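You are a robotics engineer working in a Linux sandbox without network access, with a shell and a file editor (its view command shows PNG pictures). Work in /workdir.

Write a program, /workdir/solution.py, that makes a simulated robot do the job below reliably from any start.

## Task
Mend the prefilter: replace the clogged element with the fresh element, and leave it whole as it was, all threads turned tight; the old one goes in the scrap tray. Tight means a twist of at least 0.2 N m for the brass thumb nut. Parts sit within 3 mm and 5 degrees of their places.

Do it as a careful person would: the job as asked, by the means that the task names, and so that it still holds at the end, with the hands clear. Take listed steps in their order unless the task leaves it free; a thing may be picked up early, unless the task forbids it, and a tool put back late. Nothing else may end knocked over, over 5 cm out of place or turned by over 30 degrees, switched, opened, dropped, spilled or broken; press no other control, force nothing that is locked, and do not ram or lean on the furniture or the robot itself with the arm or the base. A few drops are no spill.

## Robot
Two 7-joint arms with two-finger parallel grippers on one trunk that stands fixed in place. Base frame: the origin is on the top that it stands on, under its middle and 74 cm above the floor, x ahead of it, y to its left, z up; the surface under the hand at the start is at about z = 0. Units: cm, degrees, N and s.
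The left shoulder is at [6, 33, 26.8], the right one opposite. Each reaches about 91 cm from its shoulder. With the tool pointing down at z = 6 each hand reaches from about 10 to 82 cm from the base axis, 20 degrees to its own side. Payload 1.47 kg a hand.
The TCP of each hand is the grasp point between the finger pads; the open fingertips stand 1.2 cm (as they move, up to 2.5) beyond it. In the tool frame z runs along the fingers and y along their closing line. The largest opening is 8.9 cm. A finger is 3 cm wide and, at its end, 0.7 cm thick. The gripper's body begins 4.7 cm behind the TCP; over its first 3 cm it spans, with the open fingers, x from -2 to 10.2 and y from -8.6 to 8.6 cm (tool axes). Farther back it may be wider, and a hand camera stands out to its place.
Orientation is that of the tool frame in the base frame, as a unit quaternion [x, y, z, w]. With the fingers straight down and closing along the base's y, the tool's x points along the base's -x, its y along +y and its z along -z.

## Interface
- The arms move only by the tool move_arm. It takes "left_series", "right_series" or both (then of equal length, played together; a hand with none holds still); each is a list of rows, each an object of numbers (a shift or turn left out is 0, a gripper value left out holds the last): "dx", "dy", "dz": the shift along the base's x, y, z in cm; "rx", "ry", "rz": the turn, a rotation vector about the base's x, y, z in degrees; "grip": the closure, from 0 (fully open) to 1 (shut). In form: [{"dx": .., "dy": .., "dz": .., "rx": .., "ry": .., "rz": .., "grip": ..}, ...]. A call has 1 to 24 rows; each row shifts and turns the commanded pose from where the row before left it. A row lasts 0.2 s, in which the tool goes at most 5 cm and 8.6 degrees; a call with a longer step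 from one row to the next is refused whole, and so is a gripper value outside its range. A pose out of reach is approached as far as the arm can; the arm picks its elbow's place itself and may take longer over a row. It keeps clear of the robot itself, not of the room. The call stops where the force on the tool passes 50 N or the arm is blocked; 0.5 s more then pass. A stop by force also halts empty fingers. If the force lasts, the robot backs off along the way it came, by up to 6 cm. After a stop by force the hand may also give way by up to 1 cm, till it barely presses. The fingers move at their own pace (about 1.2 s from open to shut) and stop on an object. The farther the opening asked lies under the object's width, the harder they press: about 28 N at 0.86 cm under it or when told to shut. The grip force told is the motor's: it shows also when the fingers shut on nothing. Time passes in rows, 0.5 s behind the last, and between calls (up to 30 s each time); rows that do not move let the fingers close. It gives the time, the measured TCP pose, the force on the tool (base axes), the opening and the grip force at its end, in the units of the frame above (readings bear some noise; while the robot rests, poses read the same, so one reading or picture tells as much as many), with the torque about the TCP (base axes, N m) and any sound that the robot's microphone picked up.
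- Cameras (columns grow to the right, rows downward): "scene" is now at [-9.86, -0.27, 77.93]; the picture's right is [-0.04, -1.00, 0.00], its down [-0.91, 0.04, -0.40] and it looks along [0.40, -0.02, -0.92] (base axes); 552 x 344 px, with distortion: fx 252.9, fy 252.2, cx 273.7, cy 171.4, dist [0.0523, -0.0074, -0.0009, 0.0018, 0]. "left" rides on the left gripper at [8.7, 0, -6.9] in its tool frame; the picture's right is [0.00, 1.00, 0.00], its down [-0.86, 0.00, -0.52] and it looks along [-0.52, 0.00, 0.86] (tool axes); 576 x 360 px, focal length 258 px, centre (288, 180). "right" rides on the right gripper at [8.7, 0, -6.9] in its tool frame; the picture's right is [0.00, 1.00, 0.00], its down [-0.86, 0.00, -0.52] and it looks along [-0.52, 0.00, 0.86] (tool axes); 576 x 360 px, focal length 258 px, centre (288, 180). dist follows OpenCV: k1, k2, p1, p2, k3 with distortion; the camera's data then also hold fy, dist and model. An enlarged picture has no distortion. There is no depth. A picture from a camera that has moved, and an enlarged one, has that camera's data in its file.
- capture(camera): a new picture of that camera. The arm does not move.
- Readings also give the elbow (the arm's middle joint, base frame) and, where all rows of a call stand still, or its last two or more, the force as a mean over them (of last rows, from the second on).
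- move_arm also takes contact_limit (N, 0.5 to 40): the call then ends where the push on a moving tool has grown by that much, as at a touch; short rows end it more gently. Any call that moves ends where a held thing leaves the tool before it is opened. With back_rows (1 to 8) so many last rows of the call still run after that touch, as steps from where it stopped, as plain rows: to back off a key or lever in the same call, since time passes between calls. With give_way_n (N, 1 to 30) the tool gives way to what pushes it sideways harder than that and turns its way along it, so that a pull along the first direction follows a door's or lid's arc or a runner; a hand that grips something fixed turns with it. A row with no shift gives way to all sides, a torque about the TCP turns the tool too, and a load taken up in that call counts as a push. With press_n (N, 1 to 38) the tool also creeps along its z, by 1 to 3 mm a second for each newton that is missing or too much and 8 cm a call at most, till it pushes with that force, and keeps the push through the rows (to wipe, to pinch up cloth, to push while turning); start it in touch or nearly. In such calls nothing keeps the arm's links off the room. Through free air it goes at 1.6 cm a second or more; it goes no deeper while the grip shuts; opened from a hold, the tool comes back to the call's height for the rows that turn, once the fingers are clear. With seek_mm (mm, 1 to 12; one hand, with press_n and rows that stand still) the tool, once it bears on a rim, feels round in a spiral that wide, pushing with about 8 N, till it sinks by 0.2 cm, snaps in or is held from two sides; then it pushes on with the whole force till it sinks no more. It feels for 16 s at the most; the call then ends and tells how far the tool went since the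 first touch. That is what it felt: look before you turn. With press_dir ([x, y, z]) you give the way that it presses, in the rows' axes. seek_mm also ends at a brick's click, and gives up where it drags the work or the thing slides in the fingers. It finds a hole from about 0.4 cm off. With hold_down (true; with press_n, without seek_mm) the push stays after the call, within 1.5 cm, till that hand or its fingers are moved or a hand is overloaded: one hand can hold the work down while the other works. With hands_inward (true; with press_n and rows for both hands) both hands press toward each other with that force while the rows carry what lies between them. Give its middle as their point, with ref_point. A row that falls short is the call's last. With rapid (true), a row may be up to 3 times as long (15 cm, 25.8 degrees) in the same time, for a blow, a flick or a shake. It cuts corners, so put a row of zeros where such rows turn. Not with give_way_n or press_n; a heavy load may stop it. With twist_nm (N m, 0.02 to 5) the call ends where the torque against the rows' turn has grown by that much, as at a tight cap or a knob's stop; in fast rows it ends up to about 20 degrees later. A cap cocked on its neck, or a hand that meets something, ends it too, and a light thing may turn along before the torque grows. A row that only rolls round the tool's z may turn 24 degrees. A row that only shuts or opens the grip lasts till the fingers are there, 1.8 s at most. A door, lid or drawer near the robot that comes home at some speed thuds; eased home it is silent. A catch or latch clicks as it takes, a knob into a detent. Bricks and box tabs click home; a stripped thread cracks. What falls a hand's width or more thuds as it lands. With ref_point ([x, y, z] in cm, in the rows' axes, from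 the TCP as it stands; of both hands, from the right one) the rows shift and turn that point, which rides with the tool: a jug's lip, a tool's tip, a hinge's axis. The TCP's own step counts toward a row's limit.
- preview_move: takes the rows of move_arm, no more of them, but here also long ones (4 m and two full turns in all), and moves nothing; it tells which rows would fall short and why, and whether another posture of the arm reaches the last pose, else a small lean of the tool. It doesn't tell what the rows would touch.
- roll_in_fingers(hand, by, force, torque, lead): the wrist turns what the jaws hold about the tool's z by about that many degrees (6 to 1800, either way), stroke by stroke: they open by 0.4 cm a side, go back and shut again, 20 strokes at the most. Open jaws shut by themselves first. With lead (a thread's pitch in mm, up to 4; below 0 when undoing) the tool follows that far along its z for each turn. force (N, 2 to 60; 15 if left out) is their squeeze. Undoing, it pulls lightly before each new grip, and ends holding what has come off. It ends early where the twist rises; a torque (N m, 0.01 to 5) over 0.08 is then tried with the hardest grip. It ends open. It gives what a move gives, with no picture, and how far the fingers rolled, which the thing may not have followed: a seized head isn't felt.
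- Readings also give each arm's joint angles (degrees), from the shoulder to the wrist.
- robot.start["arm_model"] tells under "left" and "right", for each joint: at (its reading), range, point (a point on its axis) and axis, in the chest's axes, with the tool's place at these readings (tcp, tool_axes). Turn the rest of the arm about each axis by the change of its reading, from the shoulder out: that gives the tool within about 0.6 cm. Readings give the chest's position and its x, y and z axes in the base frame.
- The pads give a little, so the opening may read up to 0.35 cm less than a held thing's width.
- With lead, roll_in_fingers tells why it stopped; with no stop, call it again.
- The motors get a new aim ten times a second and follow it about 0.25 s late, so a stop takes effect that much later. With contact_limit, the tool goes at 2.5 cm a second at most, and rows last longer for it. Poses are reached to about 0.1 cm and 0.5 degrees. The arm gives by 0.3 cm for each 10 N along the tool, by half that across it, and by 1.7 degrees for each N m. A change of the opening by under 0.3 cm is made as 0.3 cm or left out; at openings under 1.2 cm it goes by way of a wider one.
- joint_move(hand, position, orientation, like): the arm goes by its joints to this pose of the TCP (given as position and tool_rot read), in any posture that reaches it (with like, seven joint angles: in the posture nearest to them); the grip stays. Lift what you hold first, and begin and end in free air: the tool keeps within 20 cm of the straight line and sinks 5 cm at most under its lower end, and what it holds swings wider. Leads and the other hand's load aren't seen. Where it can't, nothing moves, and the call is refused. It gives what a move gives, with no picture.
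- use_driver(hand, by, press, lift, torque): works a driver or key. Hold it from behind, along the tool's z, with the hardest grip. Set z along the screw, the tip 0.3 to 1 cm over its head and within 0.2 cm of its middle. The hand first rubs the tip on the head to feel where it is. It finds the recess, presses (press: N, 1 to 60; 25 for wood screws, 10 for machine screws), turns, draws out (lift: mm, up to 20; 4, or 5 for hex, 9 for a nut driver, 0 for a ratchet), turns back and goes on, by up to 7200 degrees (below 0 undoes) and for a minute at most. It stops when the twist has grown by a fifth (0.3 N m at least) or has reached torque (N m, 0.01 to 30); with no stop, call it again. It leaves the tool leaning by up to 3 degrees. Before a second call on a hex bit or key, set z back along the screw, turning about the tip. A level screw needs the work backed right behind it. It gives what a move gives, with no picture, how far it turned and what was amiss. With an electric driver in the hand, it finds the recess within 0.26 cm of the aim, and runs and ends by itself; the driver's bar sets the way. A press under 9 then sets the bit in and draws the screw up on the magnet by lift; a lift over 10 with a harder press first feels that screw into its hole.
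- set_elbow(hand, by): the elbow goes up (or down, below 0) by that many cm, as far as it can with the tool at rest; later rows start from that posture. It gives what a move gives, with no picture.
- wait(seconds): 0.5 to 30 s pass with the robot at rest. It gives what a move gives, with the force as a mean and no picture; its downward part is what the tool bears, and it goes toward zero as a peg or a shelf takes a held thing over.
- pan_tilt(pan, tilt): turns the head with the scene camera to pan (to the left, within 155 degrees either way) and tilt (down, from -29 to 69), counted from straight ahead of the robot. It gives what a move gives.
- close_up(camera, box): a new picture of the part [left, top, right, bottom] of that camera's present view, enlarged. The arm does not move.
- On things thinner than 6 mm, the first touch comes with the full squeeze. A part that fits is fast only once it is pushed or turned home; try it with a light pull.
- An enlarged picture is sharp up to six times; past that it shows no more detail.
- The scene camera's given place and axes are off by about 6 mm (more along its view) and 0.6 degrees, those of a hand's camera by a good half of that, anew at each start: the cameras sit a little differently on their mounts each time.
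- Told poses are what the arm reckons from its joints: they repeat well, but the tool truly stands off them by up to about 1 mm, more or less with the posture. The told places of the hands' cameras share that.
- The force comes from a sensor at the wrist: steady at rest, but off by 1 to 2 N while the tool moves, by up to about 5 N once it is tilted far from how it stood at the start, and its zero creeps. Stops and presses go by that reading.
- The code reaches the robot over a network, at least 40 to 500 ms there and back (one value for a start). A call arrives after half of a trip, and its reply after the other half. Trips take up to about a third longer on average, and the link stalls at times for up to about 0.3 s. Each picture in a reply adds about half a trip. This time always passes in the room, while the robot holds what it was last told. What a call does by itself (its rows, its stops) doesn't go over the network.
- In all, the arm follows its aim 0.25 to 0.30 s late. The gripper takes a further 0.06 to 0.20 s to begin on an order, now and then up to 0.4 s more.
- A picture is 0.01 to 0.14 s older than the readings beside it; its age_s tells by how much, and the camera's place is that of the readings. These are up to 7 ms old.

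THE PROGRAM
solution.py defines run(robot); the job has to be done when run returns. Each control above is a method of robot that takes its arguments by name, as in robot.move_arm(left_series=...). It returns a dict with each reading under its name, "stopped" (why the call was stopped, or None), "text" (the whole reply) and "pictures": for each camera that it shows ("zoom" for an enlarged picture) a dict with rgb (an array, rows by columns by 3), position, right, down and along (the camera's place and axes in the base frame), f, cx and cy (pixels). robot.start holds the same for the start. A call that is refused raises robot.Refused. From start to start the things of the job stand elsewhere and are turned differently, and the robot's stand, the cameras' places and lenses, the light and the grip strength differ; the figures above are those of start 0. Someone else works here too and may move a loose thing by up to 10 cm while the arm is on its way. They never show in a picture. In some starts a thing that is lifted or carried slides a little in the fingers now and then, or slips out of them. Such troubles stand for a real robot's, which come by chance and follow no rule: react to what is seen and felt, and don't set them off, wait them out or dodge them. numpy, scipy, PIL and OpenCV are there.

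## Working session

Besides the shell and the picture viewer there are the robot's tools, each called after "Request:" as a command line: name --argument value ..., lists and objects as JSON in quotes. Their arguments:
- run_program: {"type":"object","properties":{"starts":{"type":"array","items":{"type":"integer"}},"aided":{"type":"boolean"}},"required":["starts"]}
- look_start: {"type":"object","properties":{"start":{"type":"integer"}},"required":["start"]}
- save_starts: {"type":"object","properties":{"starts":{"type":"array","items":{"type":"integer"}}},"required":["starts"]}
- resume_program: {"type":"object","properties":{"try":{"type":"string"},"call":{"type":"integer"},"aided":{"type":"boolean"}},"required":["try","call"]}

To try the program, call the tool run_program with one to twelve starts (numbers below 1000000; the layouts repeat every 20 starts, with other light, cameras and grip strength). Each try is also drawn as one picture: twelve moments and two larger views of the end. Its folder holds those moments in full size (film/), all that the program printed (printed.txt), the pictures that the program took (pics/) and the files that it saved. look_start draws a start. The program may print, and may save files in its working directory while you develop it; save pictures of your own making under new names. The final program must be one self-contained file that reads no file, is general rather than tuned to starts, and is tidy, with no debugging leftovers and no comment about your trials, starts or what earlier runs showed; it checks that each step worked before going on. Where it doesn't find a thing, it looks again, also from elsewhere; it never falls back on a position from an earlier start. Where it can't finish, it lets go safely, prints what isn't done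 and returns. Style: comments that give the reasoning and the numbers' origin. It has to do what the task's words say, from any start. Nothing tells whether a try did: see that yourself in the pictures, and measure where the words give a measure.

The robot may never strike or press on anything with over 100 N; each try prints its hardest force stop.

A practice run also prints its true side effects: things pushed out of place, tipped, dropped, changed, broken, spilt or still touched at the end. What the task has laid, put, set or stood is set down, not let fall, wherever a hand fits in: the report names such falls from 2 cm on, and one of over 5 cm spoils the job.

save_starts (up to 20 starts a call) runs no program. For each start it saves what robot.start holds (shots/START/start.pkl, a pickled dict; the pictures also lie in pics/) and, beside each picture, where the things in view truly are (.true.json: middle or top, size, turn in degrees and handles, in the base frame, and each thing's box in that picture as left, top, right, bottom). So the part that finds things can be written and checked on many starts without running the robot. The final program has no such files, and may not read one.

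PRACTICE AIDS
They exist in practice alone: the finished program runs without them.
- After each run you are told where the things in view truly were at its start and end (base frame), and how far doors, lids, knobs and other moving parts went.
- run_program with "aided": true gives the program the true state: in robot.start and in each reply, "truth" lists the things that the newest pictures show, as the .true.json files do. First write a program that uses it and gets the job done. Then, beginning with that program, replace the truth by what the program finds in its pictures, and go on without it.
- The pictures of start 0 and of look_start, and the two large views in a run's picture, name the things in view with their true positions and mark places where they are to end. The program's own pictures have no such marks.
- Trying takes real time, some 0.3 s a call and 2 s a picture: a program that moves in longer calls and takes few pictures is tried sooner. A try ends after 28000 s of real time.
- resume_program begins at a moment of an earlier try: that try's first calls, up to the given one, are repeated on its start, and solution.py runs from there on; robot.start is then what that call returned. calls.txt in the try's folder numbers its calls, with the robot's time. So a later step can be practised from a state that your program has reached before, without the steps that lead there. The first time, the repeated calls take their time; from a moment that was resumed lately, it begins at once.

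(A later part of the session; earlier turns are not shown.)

```bash
cd /workdir; cat build.sh; wc -l dev/*.py; cat dev/a_head.py dev/b_arm.py
```

```text
#!/bin/sh
cat dev/a_head.py dev/b_arm.py dev/c_see.py dev/d_table.py dev/e_job.py $1 dev/z_debug.py > solution.py; python3 -m py_compile solution.py
  163 dev/a_head.py
  175 dev/b_arm.py
  321 dev/c_see.py
  142 dev/d_table.py
  679 dev/e_job.py
   19 dev/inj.py
   16 dev/p1.py
   64 dev/p2.py
   21 dev/p3.py
   53 dev/z_debug.py
 1653 total
"""Replace the prefilter's clogged element with the fresh one.

The right hand does the work; the left arm is swung out of its way. Both thumb nuts come off, then the
cover, then the clogged element, which goes into the scrap tray; the fresh element, the cover and the
nuts go on in the opposite order. Every place is measured with the cameras. A part that was moved or has
slipped away is searched for, stood up again if it fell over, and the step is repeated.

Units are cm, degrees, N and N m, in the base frame. The hand's attitude is given as `phi`, the bearing of
its camera side (the fingers close across it), and `lean`, its turn about the closing line (camera side up).
"""
import copy
import functools
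import itertools
import math
from typing import NamedTuple

import cv2
import numpy as np
from scipy.optimize import least_squares
from scipy.spatial import ConvexHull
from scipy.spatial.transform import Rotation

# ---------------------------------------------------------------- the robot's and the parts' dimensions

OPEN = 8.88                 # the opening that the open fingers read
FINGER_TIP = 2.45           # how far nearly shut fingertips stand beyond the TCP
FINGER_HALF_WIDTH = 1.5
SHOULDER = {"left": np.array([6.0, 33.0]), "right": np.array([6.0, -33.0])}
SHOULDER_HEIGHT = 26.8
WRIST_BACK = 24.7           # the wrist's bend lies this far behind the TCP
WRIST_OFFSET = 7.6          # and this far beside the tool's axis
WRIST_RANGE = 105.0         # rolled farther from outward than this, the arm starts to swing its elbow
STROKE = 161.0              # one swing of the wrist on a nut: seven rows of 23 degrees (24 are allowed)

STUD_SPAN = 9.6
STUD_TOP = 12.8
PITCH = 0.1
HOLE_RADIUS = 0.34          # between that of the nut's bore and that of the cover's holes
SOCKET_FLOOR = 4.0          # the element and the cover's bowl both stand on it
BAR_TOP = 11.4              # the top of the fitted cover, where the nuts sit
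NUT_TOP = 13.2
CRUISE = 17.3               # at this height of the TCP the fingertips pass 1.6 cm over the nuts
TRAY_HALF = np.array([6.5, 5.0])
TRAY_RIM = 2.2
TRAY_FLOOR = 0.4


class Trouble(Exception):
    """A step did not go as planned, and can be tried again."""


class OutOfReach(Trouble):
    """The arm cannot get to a place; nothing has moved."""


def wrap(angle):
    return (angle + 180.0) % 360.0 - 180.0


def unit(angle):
    return np.array([math.cos(math.radians(angle)), math.sin(math.radians(angle))])


def axes(angle):
    """The level directions along and across a bearing, as rows."""
    return np.array([unit(angle), unit(angle + 90)])


def bearing(vector):
    return math.degrees(math.atan2(vector[1], vector[0]))


def apart(a, b):
    return math.hypot(a[0] - b[0], a[1] - b[1])


def at(xy, z):
    return np.array([xy[0], xy[1], z], float)


def frame(pose):
    """The axes of a thing whose pose is (x, y, z of its middle, bearing of its tilt, tilt, roll)."""
    return Rotation.from_euler("zyz", pose[:2:-1], degrees=True).as_matrix()


class Part(NamedTuple):
    """A round piece of a thing between two heights on its axis; `half_length` draws it out along y."""
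    radius: float
    low: float
    high: float
    colour: str
    soft: bool = False
    half_length: float = 0.0

    def rim(self, z, step):
        """Rows of point and tangent round the piece at the height z."""
        turn = np.linspace(0, 2 * np.pi, 2 * max(4, round(np.pi * self.radius / step)), endpoint=False) + 0.01
        x, y = np.cos(turn), np.sin(turn)
        rows = [np.c_[self.radius * x, self.radius * y + self.half_length * np.sign(y), z + 0 * x, -y, x, 0 * x]]
        rows += [[(side * self.radius, along, z, 0, 1, 0)] for side in (-1, 1)
                 for along in np.arange(step / 2 - self.half_length, self.half_length, step)]
        return np.vstack(rows)

    def holds(self, points):
        across = np.hypot(points[..., 0], np.maximum(abs(points[..., 1]) - self.half_length, 0))
        return (across < self.radius - 0.03) & (points[..., 2] > self.low - 1e-3) & (points[..., 2] < self.high + 1e-3)


class Kind:
    """A kind of loose thing: its shape, how it can come to rest, and where it is gripped."""

    def __init__(self, parts, holes, rests, perches, above, waist, step):
        self.parts = parts
        self.rests = rests          # tilt: the height of its middle when it rests so
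        self.perches = perches      # levels on the filter on which it can land
        self.above = above          # the TCP's height over its top in the grip from above
        self.waist = waist          # where on its axis it is gripped when it has fallen over
        self.step = step            # the spacing of the points on its edges
        self.head, self.body = parts[-1], max(parts, key=lambda p: p.high - p.low)
        self.height, self.round = self.head.high, not self.head.half_length
        self.size = max(math.hypot(p.radius + p.half_length, self.height / 2) for p in parts)
        rims = {(p.radius, z): p.rim(z, step) for p in parts for z in (p.low, p.high)}
        bores = [Part(HOLE_RADIUS, z, z, "").rim(z, step) + [0, y, 0, 0, 0, 0] for y, z in holes]
        self.rims = np.vstack([*rims.values(), *bores])
        self.hulls = {p: np.vstack([p.rim(p.low, step), p.rim(p.high, step)])[:, :3] for p in parts}

    def placed(self, points, pose):
        return (np.asarray(points) - [0, 0, self.height / 2]) @ frame(pose).T + pose[:3]

    def contours(self, pose, eye):
        """Points on the edges that can be seen from `eye`, and the points 1 mm farther along them."""
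        eye = (eye - pose[:3]) @ frame(pose) + [0, 0, self.height / 2]
        rows, away = [self.rims], math.hypot(eye[0], eye[1])
        for part, side in itertools.product(self.parts, (-1, 1)):
            if away > part.radius and not part.half_length:
                flank = part.radius * unit(bearing(eye) + side * math.degrees(math.acos(part.radius / away)))
                rows += [[(*flank, z, 0, 0, 1)] for z in np.arange(part.low + 0.15, part.high, self.step)]
        rows = np.vstack(rows)
        rays = eye - rows[:, :3]
        rays /= np.linalg.norm(rays, axis=1, keepdims=True)
        probes = rows[:, None, :3] + rays[:, None] * np.geomspace(0.12, 7.0, 12)[:, None]
        rows = rows[~np.any([p.holds(probes).any(1) for p in self.parts if p.colour != "clear"], 0)]
        return self.placed(rows[:, :3], pose), self.placed(rows[:, :3] + 0.1 * rows[:, 3:], pose)


def element(colour):
    """A pleated cylinder with a blue foot ring. The pads take its upper 2.7 cm, well over the socket."""
    parts = [Part(1.6, 0.0, 0.6, "blue"), Part(1.6, 0.6, 4.6, colour, True), Part(1.58, 4.6, 5.0, colour, True)]
    return Kind(parts, [], {0: 2.5, 90: 1.6, 180: 2.5}, [SOCKET_FLOOR], above=-0.3, waist=2.8, step=0.45)


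FRESH, CLOGGED = element("pale"), element("yellow")
# A knurled disc on a neck; it also rests at 50 degrees, on the edges of both. Gripped 0.95 cm over its
# top, the fingertips cover the disc and stay 0.3 cm over what the neck stands on.
NUT = Kind([Part(0.7, 0.0, 0.7, "yellow"), Part(1.29, 0.7, 1.8, "yellow")], [(0, 0.0), (0, 1.8)],
           {0: 0.9, 50: 1.1, 90: 1.3, 180: 0.9}, [BAR_TOP - 1.0], above=0.95, waist=1.25, step=0.3)
# A clear bowl under a flange and a bar with two holes. Gripped by the bar, the fingertips end at the flange;
# gripped low on the bowl, the fingers stay clear of the bar.
COVER = Kind([Part(2.4, 0.0, 6.0, "clear", True), Part(2.4, 6.0, 6.3, "pale"), Part(1.4, 6.3, 7.4, "pale", False, 5.0)],
             [(y, z) for y in (-STUD_SPAN / 2, STUD_SPAN / 2) for z in (6.3, 7.4)],
             {0: 3.7, 90: 2.4, 180: 3.7}, [SOCKET_FLOOR, SOCKET_FLOOR + 2.5], above=1.3, waist=2.4, step=0.7)



# ---------------------------------------------------------------- the arm

def attitude(phi, lean=0.0):
    return Rotation.from_euler("yz", [180.0 + lean, phi - 180.0], degrees=True)


def closure(opening):
    return float(np.clip(1.0 - opening / OPEN, 0.0, 1.0))


def as_row(shift, turn=Rotation.identity()):
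    values = [*shift, *turn.as_rotvec(degrees=True)]
    return dict(zip(("dx", "dy", "dz", "rx", "ry", "rz"), map(float, values)))


class Aim(NamedTuple):
    """A pose of the hand."""
    pos: np.ndarray
    phi: float
    lean: float = 0.0

    rot = property(lambda self: attitude(self.phi, self.lean))

    def at_height(self, z):
        return self._replace(pos=at(self.pos, z))

    def backed(self, distance):
        return self._replace(pos=self.carry([0, 0, -distance]))

    def toward(self, other, share):
        return Aim(*(a + share * (b - a) for a, b in zip(self, other)))

    def carry(self, points):
        """Points of the tool frame, in the base frame."""
        return self.pos + self.rot.apply(points)

    def local(self, points):
        return self.rot.inv().apply(points - self.pos)


class Hand:
    """One arm. Rows are steps from the commanded pose, so that pose is tracked in `aim` and `aim_rot`."""

    def __init__(self, robot, side):
        self.robot, self.side, self.now = robot, side, robot.start
        self.aim, self.aim_rot = self.pos, self.rot
        self.held = None    # the width of what it carries

    def read(self, key):
        return np.array(self.now[f"{self.side}_{key}"], float)

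    pos = property(lambda self: self.read("position"))
    rot = property(lambda self: Rotation.from_quat(self.read("tool_rot")))
    force = property(lambda self: self.read("wrist_force"))
    width = property(lambda self: float(self.read("gripper_width")))
    joints = property(lambda self: self.read("joint angles"))

    def outward(self, xy):
        return bearing(np.asarray(xy)[:2] - SHOULDER[self.side])

    def roll_to(self, angle, xy):
        """This bearing as a `phi` that the wrist reaches without winding up: within half a turn of outward."""
        return self.outward(xy) + wrap(angle - self.outward(xy))

    def cramped(self, aim):
        """Whether the arm would fold up so far that it swings its forearm out sideways, where the wall is.

        Fully folded it spans 14 cm from shoulder to wrist. A lean lowers the wrist and calls for more margin.
        """
        wrist = aim.carry([0, 0, -WRIST_BACK])
        span = math.hypot(apart(wrist, SHOULDER[self.side]) - WRIST_OFFSET, max(wrist[2] - SHOULDER_HEIGHT, 0))
        return span < 15.5 + 0.13 * max(aim.lean, 0)

    @property
    def pose(self):
        camera_side, closing = self.aim_rot.as_matrix().T[:2]
        lean = math.degrees(math.asin(np.clip(camera_side[2], -1, 1)))
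        return Aim(self.aim.copy(), self.roll_to(bearing(closing) + 90.0, self.aim), lean)

    def call(self, name, **args):
        try:
            self.now = getattr(self.robot, name)(**args)
        finally:
            self.resync()
        if self.held and self.width < self.held - 0.3:
            self.held = None
            raise Trouble("it slipped out of the fingers")

    def resync(self):
        """Keep the tracked pose within what the arm's accuracy and its give under force explain."""
        give = 0.08 + 0.035 * np.linalg.norm(self.force) * (not self.now.get("stopped"))
        self.aim = np.clip(self.aim, self.pos - give, self.pos + give)
        off = (self.aim_rot * self.rot.inv()).as_rotvec(degrees=True)
        off = np.where(abs(off) > 1.0, 0.0, np.clip(off, -0.4, 0.4))
        self.aim_rot = Rotation.from_rotvec(off, degrees=True) * self.rot

    def play(self, rows, **options):
        """Run any number of rows; gives the reason if they were stopped."""
        for first in range(0, len(rows), 24):
            part = rows[first:first + 24]
            for row in part:
                self.aim = self.aim + [row.get(k, 0.0) for k in ("dx", "dy", "dz")]
                turn = [row.get(k, 0.0) for k in ("rx", "ry", "rz")]
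                self.aim_rot = Rotation.from_rotvec(turn, degrees=True) * self.aim_rot
            self.call("move_arm", **{f"{self.side}_series": part}, **options)
            if self.now["stopped"]:
                break
        return self.now["stopped"]

    def rows(self, way, step, turn):
        rows, start, last = [], self.pose, self.aim_rot
        for goal in way:
            shift, swing = goal.pos - start.pos, math.hypot(goal.phi - start.phi, goal.lean - start.lean)
            count = max(1, math.ceil(np.linalg.norm(shift) / step), math.ceil(swing / turn))
            for k in range(1, count + 1):
                rot = start.toward(goal, k / count).rot
                rows.append(as_row(shift / count, rot * last.inv()))
                last = rot
            start = goal
        return rows

    def reaches(self, way):
        rows = self.rows(way, 10.0, 25.0)
        return len(rows) <= 24 and "every row is in reach" in self.robot.preview_move(
            **{f"{self.side}_series": rows})["text"]

    def move(self, goal, opening=None):
        """Go straight to a pose through free air."""
        rows = self.rows([goal], 3.0, 7.5)
        if opening is not None:
            rows[0]["grip"] = closure(opening)
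        elif np.linalg.norm(goal.pos - self.aim) < 0.1 and (goal.rot * self.aim_rot.inv()).magnitude() < 0.01:
            return
        if self.play(rows) or np.linalg.norm(self.pos - goal.pos) > 0.6:
            raise Trouble(self.now["stopped"] or "a pose is out of reach")

    def feel(self, pos, limit, step=0.4):
        """Go straight toward pos, `step` in 0.2 s, till the push has grown by `limit`; tells if it has."""
        shift = pos - self.aim
        count = max(1, math.ceil(np.linalg.norm(shift) / step))
        return bool(self.play([as_row(shift / count)] * count, contact_limit=limit))

    def settle(self, goal):
        """Trim the pose by its readings: a plain move is only good to 0.1 cm and 0.5 degrees."""
        for _ in range(4):
            shift, turn = goal.pos - self.pos, goal.rot * self.rot.inv()
            if apart(goal.pos, self.pos) < 0.035 and math.degrees(turn.magnitude()) < 0.3:
                return
            self.play([as_row(shift, turn)])

    def grip(self, opening):
        self.held = None
        self.play([{"grip": closure(opening)}])

    def repose(self, pos, phi):
        """Go by the joints to a pose with the tool straight down and the elbow up.

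        Both arm links then lie in one upright plane. Their lengths and offsets are from the arm's model.
        """
        upper, fore, pos = 29.77, 35.2, np.asarray(pos, float)
        out, up = apart(pos, SHOULDER[self.side]) - WRIST_OFFSET, pos[2] + WRIST_BACK - SHOULDER_HEIGHT
        span, line = math.hypot(out, up), math.degrees(math.atan2(out, up))

        def corner(a, b):
            return math.degrees(math.acos(np.clip((a * a + span * span - b * b) / (2 * a * span), -1, 1)))

        shoulder = line - corner(upper, fore) - 10.16
        elbow = line + corner(fore, upper) + 12.7 - shoulder
        mirror, azimuth = -1 if self.side == "left" else 1, self.outward(pos)
        joints = [mirror * azimuth, shoulder, 0.0, elbow, 0.0, 180 - shoulder - elbow, mirror * wrap(azimuth - phi)]
        self.aim, self.aim_rot = pos, attitude(phi)
        self.call("joint_move", hand=self.side, position=pos.tolist(),
                  orientation=self.aim_rot.as_quat().tolist(), like=joints)
```

```bash
cd /workdir; cat dev/c_see.py
```

```text
# ---------------------------------------------------------------- seeing

class View:
    """One picture with the camera that took it."""

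    def __init__(self, picture):
        self.rgb = np.asarray(picture["rgb"], np.float32)
        self.origin = np.array(picture["position"], float)
        self.axes = np.array([picture[k] for k in ("right", "down", "along")], float)
        self.focus = np.array([picture["f"], picture.get("fy") or picture["f"]])
        self.centre = np.array([picture["cx"], picture["cy"]])
        self.dist = picture.get("dist")
        # The green table is the reference for all colours, which takes the camera's cast out.
        green, blue = tints(self.rgb[::4, ::4])
        table = green > 0.1
        self.table_tints = (np.median(green[table]), np.median(blue[table])) if table.mean() > 0.1 else (0.22, -0.11)

    def placed(self, origin, axes):
        view = copy.copy(self)
        view.origin, view.axes = origin, axes
        return view

    def pixels(self, points):
        local = (np.asarray(points, float) - self.origin) @ self.axes.T
        depth = np.maximum(local[..., 2], 1e-3)
        x, y = local[..., 0] / depth, local[..., 1] / depth
        if self.dist is not None:
            k1, k2, p1, p2, k3 = self.dist
            r2 = np.minimum(x * x + y * y, 3.0)
            gain = 1 + r2 * (k1 + r2 * (k2 + r2 * k3))
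            x, y = (x * gain + 2 * p1 * x * y + p2 * (r2 + 2 * x * x),
                    y * gain + 2 * p2 * x * y + p1 * (r2 + 2 * y * y))
        return np.stack([x, y], -1) * self.focus + self.centre

    def shows(self, points, margin=0):
        uv = self.pixels(points)
        return ((uv >= margin) & (uv <= np.array(self.rgb.shape[1::-1]) - 1 - margin)).all(-1)

    def colours(self, points):
        uv = self.pixels(points).astype(np.float32)
        return cv2.remap(self.rgb, uv[..., 0], uv[..., 1], cv2.INTER_LINEAR, borderMode=cv2.BORDER_REPLICATE)

    def plan(self, xy, z, half, cell):
        """A square grid of points at the height z, and the colours seen there."""
        steps = np.arange(-half, half + cell / 2, cell)
        x, y = np.meshgrid(xy[0] + steps, xy[1] + steps, indexing="ij")
        points = np.stack([x, y, np.full_like(x, z)], -1)
        return points, self.colours(points)

    def cast(self, points, z):
        """Where the lines of sight through these points meet the level z."""
        ray = np.asarray(points, float) - self.origin
        return (self.origin + ray * (z - self.origin[2]) / ray[..., 2:])[..., :2]


def circle(xy, z, radii, count):
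    """Points on concentric level circles, as an array of angles by radii by 3."""
    turn = np.linspace(0, 2 * np.pi, count, endpoint=False)[:, None]
    radii = np.atleast_1d(radii)[None]
    x, y = xy[0] + radii * np.cos(turn), xy[1] + radii * np.sin(turn)
    return np.stack([x, y, np.full_like(x, z)], -1)


def tints(colours):
    """Green over red and blue over green, as logarithms: they hardly change with the light."""
    log = np.log(np.asarray(colours) + 8.0)
    return log[..., 1] - log[..., 0], log[..., 2] - log[..., 1]


def colour_maps(colours, table_tints):
    """How surely each cell has each of the parts' colours, from 0 to 1.

    Against the table's tints, white and bare metal lie near (-0.25, 0), brass and the clogged element near
    (-0.45, -0.7), the blue ring near (0.1, 0.5) and the red tray near (-1.1, 0); the limits lie between them.
    """
    def beyond(value, blur):
        return np.clip(0.5 + value / blur, 0, 1).astype(np.float32)

    green, blue = (tint - table for tint, table in zip(tints(colours), table_tints))
    glare = beyond(colours[..., :2].min(-1) - 235, 20)  # a highlight washes out any colour
    return {"yellow": np.maximum(beyond(-0.25 - blue, 0.15) * beyond(green + 0.9, 0.2), glare),
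            "pale": np.maximum(beyond(-0.12 - green, 0.1) * beyond(green + 0.6, 0.2) * beyond(blue + 0.3, 0.15), glare),
            "blue": beyond(blue - 0.2, 0.15)}


class Plan:
    """A picture redrawn as seen from above at one height, to match edges and colours on."""

    def __init__(self, view, xy, z, half, cell):
        self.view, self.z, self.cell, self.facings = view, z, cell, {}
        self.points, colours = view.plan(xy, z, half, cell)
        seen = view.shows(self.points)
        gx, gy = np.gradient(cv2.GaussianBlur(np.log(colours + 20.0), (0, 0), 0.9), axis=(0, 1))
        self.moments = np.dstack([(a * b).sum(-1) * seen for a, b in ((gx, gx), (gy, gy), (gx, gy))])
        self.maps = {name: share * seen for name, share in colour_maps(colours, view.table_tints).items()}

    def cells(self, xy):
        """Plan points as (column, row), the order in which OpenCV takes them."""
        return ((xy - self.points[0, 0, :2]) / self.cell)[..., ::-1].astype(np.float32)

    @staticmethod
    def clarity(moments, normal):
        """How clear an edge with this normal is: one half at a change of 4 % a cell, none if 34 degrees askew."""
        xx, yy, cross = np.moveaxis(moments, -1, 0)
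        c, s = np.float32(np.cos(np.radians(normal))), np.float32(np.sin(np.radians(normal)))
        across = xx * c * c + yy * s * s + 2 * cross * c * s
        edge = np.maximum(np.sqrt(np.maximum(across, 0)) - 1.5 * np.sqrt(np.maximum(xx + yy - across, 0)), 0)
        return edge / (edge + 0.04)

    def votes(self, points, normals, weights, reach):
        """The weighted clarity of an outline for each shift of up to `reach` cells."""
        size = 2 * reach + 1
        votes = np.zeros((size, size), np.float32)
        for cell, normal, weight in zip(self.cells(points).tolist(), normals, weights):
            normal = 5 * round(normal / 5) % 180
            if normal not in self.facings:
                self.facings[normal] = self.clarity(self.moments, normal)
            votes += np.float32(weight) * cv2.getRectSubPix(self.facings[normal], (size, size), cell)
        return votes

    def outline(self, kind, pose):
        """A thing's edges as points, normals and weights. Ten dummy points favour poses that explain more."""
        here, ahead = (self.view.cast(p, self.z) for p in kind.contours(pose, self.view.origin))
        lengths = 10 * np.linalg.norm(ahead - here, axis=1)
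        return here, np.degrees(np.arctan2(*(ahead - here).T[::-1])) + 90, lengths / (lengths.sum() + 10)

    def stencils(self, kind, pose):
        """Weights for each colour's map: for it inside the thing's silhouette, against it in a band around."""
        labels = np.zeros(self.points.shape[:2], np.uint8)
        hulls = [(kind.placed(hull, pose), k + 1) for k, hull in enumerate(kind.hulls.values())]
        for hull, label in sorted(hulls, key=lambda h: -np.linalg.norm(h[0].mean(0) - self.view.origin)):
            corners = np.int32(8 * self.cells(self.view.cast(hull, self.z)))
            cv2.fillConvexPoly(labels, cv2.convexHull(corners), label, shift=3)
        band = (cv2.dilate(labels, cv2.getStructuringElement(cv2.MORPH_ELLIPSE, (7, 7))) > 0) & (labels == 0)
        stencils = {}
        for k, part in enumerate(kind.parts):
            if part.colour != "clear":  # the thin ring counts threefold: only it tells an element's ends apart
                stencils[part.colour] = stencils.get(part.colour, 0) + (labels == k + 1) * (1 + 2.0 * (part.colour == "blue"))
        area = max(sum(s.sum() for s in stencils.values()), 1)
        return {colour: np.float32(s / area - 0.5 * band / max(band.sum(), 1)) for colour, s in stencils.items()}

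    def score(self, kind, pose):
        """How well a thing in this pose explains the picture, from 0 to 1: half by edges, half by colours."""
        points, normals, weights = self.outline(kind, pose)
        moments = cv2.remap(self.moments, self.cells(points)[None], None, cv2.INTER_LINEAR)[0]
        fill = sum((self.maps[colour] * s).sum() for colour, s in self.stencils(kind, pose).items())
        return float(self.clarity(moments, normals) @ weights + fill) / 2

    def sweep(self, kind, pose, half):
        """The best score of this pose when shifted by up to `half`, and the pose so shifted."""
        n = round(half / self.cell)
        votes = self.votes(*self.outline(kind, pose), n)
        for colour, stencil in self.stencils(kind, pose).items():
            votes += cv2.matchTemplate(self.maps[colour], stencil[n:-n, n:-n], cv2.TM_CCORR)
        best = np.unravel_index(votes.argmax(), votes.shape)
        return float(votes[best]) / 2, pose + np.r_[(np.array(best) - n) * self.cell, 0, 0, 0, 0]


def guess_poses(view, kind, xy, half, floor):
    """Scored poses of a thing that rests on this level within `half` of xy, the best first."""
    # The outline changes with the direction of view, so it is drawn anew for tiles some 25 degrees wide.
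    count = math.ceil(half / (0.22 * (view.origin[2] - floor)))
    tile, found = half / count, []
    for shift, (tilt, z) in itertools.product(itertools.product(range(1 - count, count, 2), repeat=2), kind.rests.items()):
        middle = np.asarray(xy)[:2] + tile * np.array(shift)
        plan = Plan(view, middle, floor + z, tile + 1.4 * kind.size, kind.step / 3)
        if plan.maps[kind.head.colour].sum() * plan.cell ** 2 < 2.0:  # less than half a nut's face
            continue
        turns = 360 if tilt % 180 else 1 if kind.round else 180
        tried = [plan.sweep(kind, np.array([*middle, floor + z, angle, tilt, 0.0]), tile)
                 for angle in np.arange(0, turns, min(15, 35 / kind.size))]  # the far end moves 0.6 cm a step
        kept = []
        for score, pose in sorted(tried, key=lambda t: -t[0]):
            if all(apart(pose, other) > 1.5 or abs(wrap(pose[3] - other[3])) > 40 for _, other in kept):
                kept.append((score, pose))
        found += kept[:3]
    return sorted(found, key=lambda f: -f[0])


def refine_pose(views, kind, pose):
    """Fit a guess from the first view to all views; they also tell its height. Gives score and pose."""
    plans = [Plan(view, pose, pose[2], 3.0 + 1.4 * kind.size, kind.step / 3) for view in views]
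    rest = pose[4]

    def score(p):  # a thing is more likely to rest as it does on a flat top
        return np.mean([plan.score(kind, p) for plan in plans]) - 0.001 * abs(p[4] - rest)

    sight = np.r_[(views[0].origin - pose[:3]) / (views[0].origin[2] - pose[2]), 0, 0, 0]
    pose = max((pose + rise * sight for rise in np.arange(-0.25, 2.6, 0.25)), key=score)
    best, turn = score(pose), math.degrees(1 / kind.size)
    moves = [sight, *np.diag([1, 1, 1, turn, turn, turn])[:6 if rest == 90 and not kind.round else 5]]
    for step in (0.3, 0.15, 0.07):
        for _ in range(6):
            before = best
            for move, sign in itertools.product(moves, (step, -step)):
                trial = score(pose + sign * move)
                if trial > best + 1e-4:
                    best, pose = trial, pose + sign * move
            if best == before:
                break
    return best, pose


class Disc(NamedTuple):
    xy: np.ndarray
    score: float
    yellow: bool


def fit_disc(view, xy, z, radius):
    """Refine a disc on its rim; gives its middle, its radius and the share of the rim that agrees."""
    xy, size = np.array(xy, float), radius
    for window in (0.18, 0.08):
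        points = circle(xy, z, size * (1 + np.linspace(-window, window, 41)), 90)
        colours = cv2.GaussianBlur(view.colours(points), (0, 0), sigmaX=0.2 / window, sigmaY=0.6)
        slope = np.linalg.norm(np.gradient(colours, axis=1), axis=-1)
        # The innermost strong edge on each spoke is the face's rim; those farther out belong to the flank.
        crest = (slope[:, 1:-1] >= slope[:, :-2]) & (slope[:, 1:-1] > slope[:, 2:])
        crest &= slope[:, 1:-1] > 0.45 * slope.max(1, keepdims=True)
        index = crest.argmax(1) + 1
        good = crest.any(1) & (slope[np.arange(90), index] > 6 * window)
        if good.sum() < 20:
            return xy, size, 0.0
        rim = points[np.arange(90), index, :2][good]
        fit = least_squares(lambda p: np.linalg.norm(rim - p[:2], axis=1) - p[2], [*xy, size],
                            loss="cauchy", f_scale=0.015 * radius)
        xy, size = fit.x[:2], fit.x[2]
    return xy, size, float((abs(fit.fun) < 0.035 * radius).sum() / 90)


def find_discs(view, xy, half, z, radius, share=0.62, tolerance=0.12):
    """Level discs of this radius and height within `half` of xy, of whose rim `share` is seen; clearest first."""
    xy, cell = np.asarray(xy)[:2], radius / 10
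    reach, normals = round(half / cell), range(0, 360, 10)
    plan = Plan(view, xy, z, (reach + 13) * cell, cell)
    votes = plan.votes(np.array([xy + radius * unit(a) for a in normals]), normals, [1 / 36] * 36, reach)
    peaks = np.argwhere((votes > share) & (votes >= cv2.dilate(votes, np.ones((7, 7)))))
    discs = []
    for peak in sorted(peaks, key=lambda p: -votes[tuple(p)])[:8]:
        middle, size, seen = fit_disc(view, xy + (peak - reach) * cell, z, radius)
        face = np.median(view.colours(circle(middle, z, [0.5 * size, 0.7 * size], 24)).reshape(-1, 3), 0)
        if seen >= 0.8 * share and abs(size / radius - 1) < tolerance and all(apart(middle, d.xy) > radius for d in discs):
            discs.append(Disc(middle, float(votes[tuple(peak)]) * seen, bool(tints(face)[1] < -0.35)))
    return sorted(discs, key=lambda d: -d.score)


def find_nut_pairs(view, xy, half):
    """Pairs of brass discs at the height and the spacing of the fitted nuts."""
    nuts = [disc.xy for disc in find_discs(view, xy, half, NUT_TOP, NUT.head.radius) if disc.yellow]
    return [sorted(pair, key=sum) for pair in itertools.combinations(nuts, 2) if abs(apart(*pair) - STUD_SPAN) < 0.6]


def find_tray(view, xy, half):
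    """Middle and bearing of the red patch, if it has the whole tray's size."""
    points, colours = view.plan(xy, TRAY_RIM - 0.2, half, 0.2)
    green, blue = tints(cv2.GaussianBlur(colours, (0, 0), 1.0))
    red = ((green < -0.5) & (blue > -0.4) & view.shows(points)).astype(np.uint8)
    count, labels = cv2.connectedComponents(red)
    for label in range(1, count):
        middle, size, angle = cv2.minAreaRect(points[labels == label][:, :2].astype(np.float32))
        if np.allclose(sorted(size, reverse=True), 2 * TRAY_HALF, atol=1.5):
            return np.array(middle), angle + 90 * (size[1] > size[0])
    return None


class Eyes:
    """The head camera and the working hand's camera, with their mounting errors taken out."""

    def __init__(self, robot, hand):
        self.robot, self.hand = robot, hand
        self.lens = View(robot.start["pictures"][hand.side])
        back = hand.rot.inv()
        self.seat = back.apply(self.lens.origin - hand.pos), back.apply(self.lens.axes)
        self.mount, self.head_shift = np.zeros(6), np.zeros(3)

    def camera_pose(self, pos, rot, mount=None):
        """The hand camera's place and axes; `mount` is its shift and turn from the seat it is told to have."""
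        mount = self.mount if mount is None else mount
        return (pos + rot.apply(self.seat[0] + mount[:3]),
                (rot * Rotation.from_rotvec(mount[3:], degrees=True)).apply(self.seat[1]))

    def picture(self, camera, wide, point, reach):
        """A picture of `reach` cm round a point, enlarged by no more than the six times that stay sharp."""
        height, width = wide.rgb.shape[:2]
        half = max(wide.focus[1] * reach / max((point - wide.origin) @ wide.axes[2], 1.0), height / 11.5)
        if half >= height / 2:
            return View(self.robot.capture(camera=camera)["pictures"][camera])
        half = np.array([half * width / height, half])
        middle = np.clip(wide.pixels(point), half, [width, height] - half)
        box = [int(round(v)) for v in (*(middle - half), *(middle + half))]
        return View(self.robot.close_up(camera=camera, box=box)["pictures"]["zoom"])

    def look(self, point=(0, 0, 0), reach=math.inf):
        pose = self.camera_pose(self.hand.pos, self.hand.rot)
        return self.picture(self.hand.side, self.lens.placed(*pose), point, reach).placed(*pose)

    def overview(self, point=None, reach=None):
        view = View(self.robot.capture(camera="scene")["pictures"]["scene"])
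        if point is not None:
            view = self.picture("scene", view, point, reach)
        return view.placed(view.origin + self.head_shift, view.axes)

    def calibrate(self, sightings, studs):
        """Fit the mount and both studs to sightings of the nuts; gives the studs and the median miss.

        A mounting error turns with the wrist and the studs do not, so sightings at different rolls part them.
        """
        def misses(p):
            for index, pos, rot, ray in sightings:
                origin, axes = self.camera_pose(pos, rot, p[4:])
                line = ray @ axes
                yield (origin + line * (NUT_TOP - origin[2]) / line[2])[:2] - p[2 * index:2 * index + 2]

        def misfit(p):  # the mount is off by some 0.4 cm and degrees; arcsinh softens a bad sighting
            return np.concatenate([p[4:] / 0.4, *(3 * np.arcsinh(miss / 0.06) for miss in misses(p))])

        fit = least_squares(misfit, np.r_[studs[0], studs[1], self.mount]).x
        self.mount = fit[4:]
        return [fit[:2], fit[2:4]], float(np.median([np.linalg.norm(miss) for miss in misses(fit)]))
```

```bash
cd /workdir; cat dev/d_table.py; cat dev/z_debug.py dev/inj.py
```

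```text
# ---------------------------------------------------------------- what stands where

class Block(NamedTuple):
    """An upright prism with a rounded rectangle for its plan."""
    xy: np.ndarray
    top: float
    radius: float = 0.0
    half: tuple = (0.0, 0.0)
    angle: float = 0.0

    def gap(self, points):
        """The gap to each point, below 0 inside. Height counts double, since it is known better."""
        over = abs((points[..., :2] - self.xy) @ axes(self.angle).T) - self.half
        beside = np.linalg.norm(np.maximum(over, 0), axis=-1) + np.minimum(over.max(-1), 0) - self.radius
        return np.maximum(beside, 2 * (points[..., 2] - self.top))

    def outline(self):
        return np.array([self.xy + np.multiply(corner, self.half) @ axes(self.angle) + self.radius * unit(turn)
                         for corner in itertools.product((-1, 1), repeat=2) for turn in range(0, 360, 45)])


@functools.cache
def hand_shape(opening, lean=0.0):
    """Points on the hand's outside in the tool frame: fingers, knuckles, body, wrist and camera."""
    half = opening / 2
    cuts = np.array([(-20.0, 4.5, 4.5), (-7.7, 3.8, 4.5), (-4.7, 2.0, max(half + 4.2, 6.5)), (-3.2, 1.8, half + 4.0),
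                     (-1.5, 1.5, half + 2.6), (0.5, 1.3, half + 1.0), (FINGER_TIP, 1.3, half + 0.8)])  # z, x, y
    square = [(x, y) for x in (-1, 0, 1) for y in np.linspace(-1, 1, 9) if x or abs(y) == 1]
    points = [(x * np.interp(z, cuts[:, 0], cuts[:, 1]), y * np.interp(z, cuts[:, 0], cuts[:, 2]), z)
              for z in (*cuts[:, 0], 1.5, -0.5, -2.4, -4.0, -5.7, -6.7, -10.0, -13.0, -16.0) for x, y in square]
    camera = [(x, y, -4.7) for x in np.linspace(3.0, 10.2, 6) for y in np.linspace(-2.5, 2.5, 5)]
    wrist = 6.0 if lean < 30 else WRIST_OFFSET + 4.5    # in a far lean its bend may hang low on any side
    points += [(*wrist * unit(turn), -WRIST_BACK) for turn in range(0, 360, 15)]
    return np.array([*points, *camera, (11.0, -2.5, -8.5), (11.0, 2.5, -8.5)])


class Thing:
    """A loose part. Its `place` is "home" on the filter, "aside" on the table, "tray", or "astray"."""

    def __init__(self, name, kind, place):
        self.name, self.kind, self.place, self.pose = name, kind, place, None
        self.misses = 0     # the grips in a row that have failed on it

    xy = property(lambda self: self.pose[:2])
    upright = property(lambda self: abs(self.pose[4]) < 25)

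    def stand(self, xy, floor, angle=0.0, tilt=0):
        self.pose = np.array([*xy[:2], floor + self.kind.rests[tilt], angle, tilt, 0.0])

    def point(self, height):
        """The point of its axis at this height over its foot."""
        return self.kind.placed([0, 0, height], self.pose)

    def hull(self):
        return self.kind.placed(np.vstack(list(self.kind.hulls.values())), self.pose)

    def blocks(self):
        for part, hull in self.kind.hulls.items():
            points, plan = self.kind.placed(hull, self.pose), axes(self.pose[3])
            low, high = (f(points[:, :2] @ plan.T, axis=0) for f in (np.min, np.max))
            radius = part.radius * (self.pose[4] % 180 == 0)
            half = np.maximum((high - low) / 2 - radius, 0)
            yield Block((low + high) / 2 @ plan, points[:, 2].max(), radius, half, self.pose[3])


class Table:
    """What stands on the table, to keep the hand and its load clear of it."""

    CELL, MIDDLE, HALF = 0.5, np.array([28.0, 6.0]), 36.0   # the map covers what lies before the robot
    TALLEST = 27.0                                          # the leaflet's stand

    def __init__(self):
        self.blocks = {"mast": [Block(np.zeros(2), 80.0, 1.5, (2.5, 2.0)), Block(np.zeros(2), 3.0, 5.5)],
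                       "shoulders": [Block(xy, 40.0, 7.0) for xy in SHOULDER.values()]}
        self.distance, self.edges = None, None

    def note(self, thing):
        self.blocks[thing.name] = list(thing.blocks())

    def note_filter(self, studs):
        """The plate with the socket and the studs; the pipe fittings may be on either of its long sides."""
        centre, axis = np.mean(studs, 0), bearing(studs[1] - studs[0])
        self.blocks["filter"] = [Block(centre, 1.0, 0.0, (7.7, 4.2), axis), Block(centre, 5.0, 3.2),
                                 Block(centre, 3.3, 1.0, (1.2, 4.6), axis)]
        self.blocks["studs"] = [Block(stud, STUD_TOP, 0.5) for stud in studs]

    def note_tray(self, middle, angle):
        walls = [Block(middle + side * TRAY_HALF * across @ axes(angle), TRAY_RIM, 0.2, TRAY_HALF * across[::-1], angle)
                 for side in (-1, 1) for across in np.eye(2)]
        self.blocks.update({"tray": [Block(middle, TRAY_FLOOR, 0.0, TRAY_HALF, angle)], "tray walls": walls})

    def map_the_rest(self, view):
        """Take all that is not table-green in this head view, and is no known thing, for an obstacle."""
        points, colours = view.plan(self.MIDDLE, 0.0, 64.0, self.CELL)
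        top = (tints(cv2.GaussianBlur(colours, (0, 0), 0.8))[0] > view.table_tints[0] - 0.15) & view.shows(points)
        labels = cv2.connectedComponents(cv2.morphologyEx(np.uint8(top), cv2.MORPH_OPEN, np.ones((5, 5))))[1]
        self.edges = ConvexHull(points[labels == np.bincount(labels[labels > 0]).argmax()][:, :2]).equations
        points, colours = view.plan(self.MIDDLE, 0.0, self.HALF, self.CELL)
        green = tints(cv2.GaussianBlur(colours, (0, 0), 0.8))[0]
        taken = (green < np.percentile(green, 75) - 0.19).astype(np.uint8)
        for block in itertools.chain(*self.blocks.values()):
            shadow = np.vstack([view.cast([at(p, z) for p in block.outline()], 0.0) for z in (0, min(block.top, 25))])
            hull = cv2.convexHull(np.int32((shadow - points[0, 0, :2])[:, ::-1] / self.CELL + 0.5))
            cv2.fillConvexPoly(taken, hull, 0)
            cv2.polylines(taken, [hull], True, 0, 5)
        taken = cv2.morphologyEx(taken, cv2.MORPH_OPEN, np.ones((3, 3), np.uint8))
        taken[[0, -1]], taken[:, [0, -1]] = 1, 1
        outside, inside = (cv2.distanceTransform(m, cv2.DIST_L2, 5) for m in (1 - taken, taken))
        self.distance = (outside - inside) * self.CELL

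    def wall_gaps(self, points):
        """A wall may stand at any edge of the table. The edges are seen to about 1.5 cm."""
        return -(points[:, :2] @ self.edges[:, :2].T + self.edges[:, 2]).max(1) - 1.5

    def gaps(self, points, but=()):
        """The gap from each point to anything but the things named."""
        cells = (points[:, :2] - self.MIDDLE + self.HALF) / self.CELL + 0.5
        rows, columns = np.clip(cells.astype(int), 0, len(self.distance) - 1).T
        # In the map a tall thing also covers the table behind it, so there is more room higher up.
        gaps = [np.maximum(self.distance[rows, columns] + 0.3 * points[:, 2], points[:, 2] - self.TALLEST)]
        gaps += [block.gap(points) for name, blocks in self.blocks.items() if name not in but for block in blocks]
        return np.min(gaps if "walls" in but else [*gaps, self.wall_gaps(points)], 0)

    def room(self, points, but=()):
        return float(self.gaps(points, but).min())

    def free_spots(self, thing):
        """Places to put a thing aside, each with a cost: best are near ones with room round them, in easy reach."""
        steps = np.arange(-self.HALF, self.HALF, 1.5)
        grid = self.MIDDLE + np.array(list(itertools.product(steps, steps)))
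        radius = max(part.radius + 0.7 * part.half_length for part in thing.kind.parts)
        gap = self.gaps(np.c_[grid, np.zeros(len(grid))]) - radius
        way, left, mast, right = (np.linalg.norm(grid - xy, axis=1)
                                  for xy in (thing.xy, SHOULDER["left"], (0, 0), SHOULDER["right"]))
        awkward = np.maximum([24 - left, 21 - mast, 32 - right, right - 66], 0).sum(0)
        costs, spots = 0.1 * way - 0.4 * np.minimum(gap, 5.5) + 0.2 * awkward, []
        for k in np.argsort(costs):
            if len(spots) < 60 and gap[k] > 1.5 and all(apart(grid[k], xy) > 2.5 for _, xy in spots):
                spots.append((costs[k], grid[k]))
        return spots



# ======== development only ========
import pickle
np.set_printoptions(suppress=True, precision=2, linewidth=220)
_LOG, _DATA, _STATE = [], [], {"calls": 0, "truth": [], "time": 0}
def _fmt(a):
    if isinstance(a, (float, np.floating)): return f"{a:.2f}"
    if isinstance(a, np.ndarray): return "[" + " ".join(_fmt(float(x)) for x in a.ravel()) + "]"
    if isinstance(a, (list, tuple)): return "(" + " ".join(_fmt(x) for x in a) + ")"
    return str(a)[:600]
def LOG(*a):
    _LOG.append(f"{_STATE['calls']:4d} {_STATE['time']:6.1f} " + " ".join(_fmt(x) for x in a))
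def MARK(t): LOG("DONE", t)
def TRUTH(thing, xy):
    c = [t for t in _STATE["truth"] if thing.name.split()[-1 if thing.kind is NUT else 0] in t["name"] and "centre" in t]
    if not c: return "TRUE none"
    t = min(c, key=lambda t: apart(t["centre"], xy)); return ("TRUE", t["centre"], t["yaw"], t["tilt"])
def _keep(f):
    def g(self, *a, **k):
        v = f(self, *a, **k)
        jpg = cv2.imencode(".jpg", np.uint8(v.rgb)[..., ::-1], [cv2.IMWRITE_JPEG_QUALITY, 96, cv2.IMWRITE_JPEG_SAMPLING_FACTOR, cv2.IMWRITE_JPEG_SAMPLING_FACTOR_444])[1]
        _DATA.append((_STATE["calls"], dict(rgb=jpg, position=v.origin, right=v.axes[0], down=v.axes[1], along=v.axes[2], f=v.focus[0], fy=v.focus[1], cx=v.centre[0], cy=v.centre[1], dist=v.dist), _STATE["truth"]))
        return v
    return g
Eyes.look, Eyes.overview = _keep(Eyes.look), _keep(Eyes.overview)
class _Spy:
    def __init__(self, robot): self._r, self.start, self.Refused = robot, robot.start, robot.Refused
    def __getattr__(self, name):
        def f(**k):
            _STATE["calls"] += 1
            r = getattr(self._r, name)(**k)
            _STATE["time"] = r.get("time", _STATE["time"])
            if name in ("capture", "close_up"):
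                _STATE["truth"] = r.get("truth", [])
            elif name == "preview_move":
                if "every row is in reach" not in r["text"]: LOG("   ? preview", r["text"].replace("\n", " ")[:200])
            else:
                e = [l for l in r["text"].split("\n") if not l.startswith(("left", "right_", "right joints", "chest", "head", "time")) or "out of reach" in l]
                e = [l for l in e if "as was asked" not in l and "amount asked" not in l and not (name == "set_elbow") and "as at a touch" not in l]
                if e: LOG("   !", name, " | ".join(l[:130] for l in e))
            return r
        return f
_run = run
def run(robot):
    import traceback
    spy = _STATE["robot"] = _Spy(robot)
    try:
        _run(spy)
    except Exception:
        LOG(traceback.format_exc()[-900:].replace("\n", " / ")); print(traceback.format_exc()[-500:])
    open("log.txt", "w").write("\n".join(_LOG) + "\n")
    pickle.dump(_DATA, open("data.pkl", "wb"))


# ======== fault injection (practice only) ========
import random
_INJ = {"left": 4, "rng": None}
_play = Hand.play
def _play_inj(self, rows, **options):
    if _INJ["rng"] is None: _INJ["rng"] = random.Random(int(self.robot.start["pictures"]["scene"]["rgb"].sum()))
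    rng = _INJ["rng"]
    if self.held and _INJ["left"] and len(rows) > 2 and not options and rng.random() < 0.22:
        _INJ["left"] -= 1
        k = rng.randrange(len(rows)); held, self.held = self.held, None
        rows = [dict(r) for r in rows[:k + 4]]; rows[k]["grip"] = closure(held + 2.5)
        _play(self, rows + [{}] * 3)
        LOG("INJECT", self.pos, self.pose.lean)
        self.held = held
        return _play(self, [{"grip": closure(held - 0.6)}])
    return _play(self, rows, **options)
Hand.play = _play_inj
```

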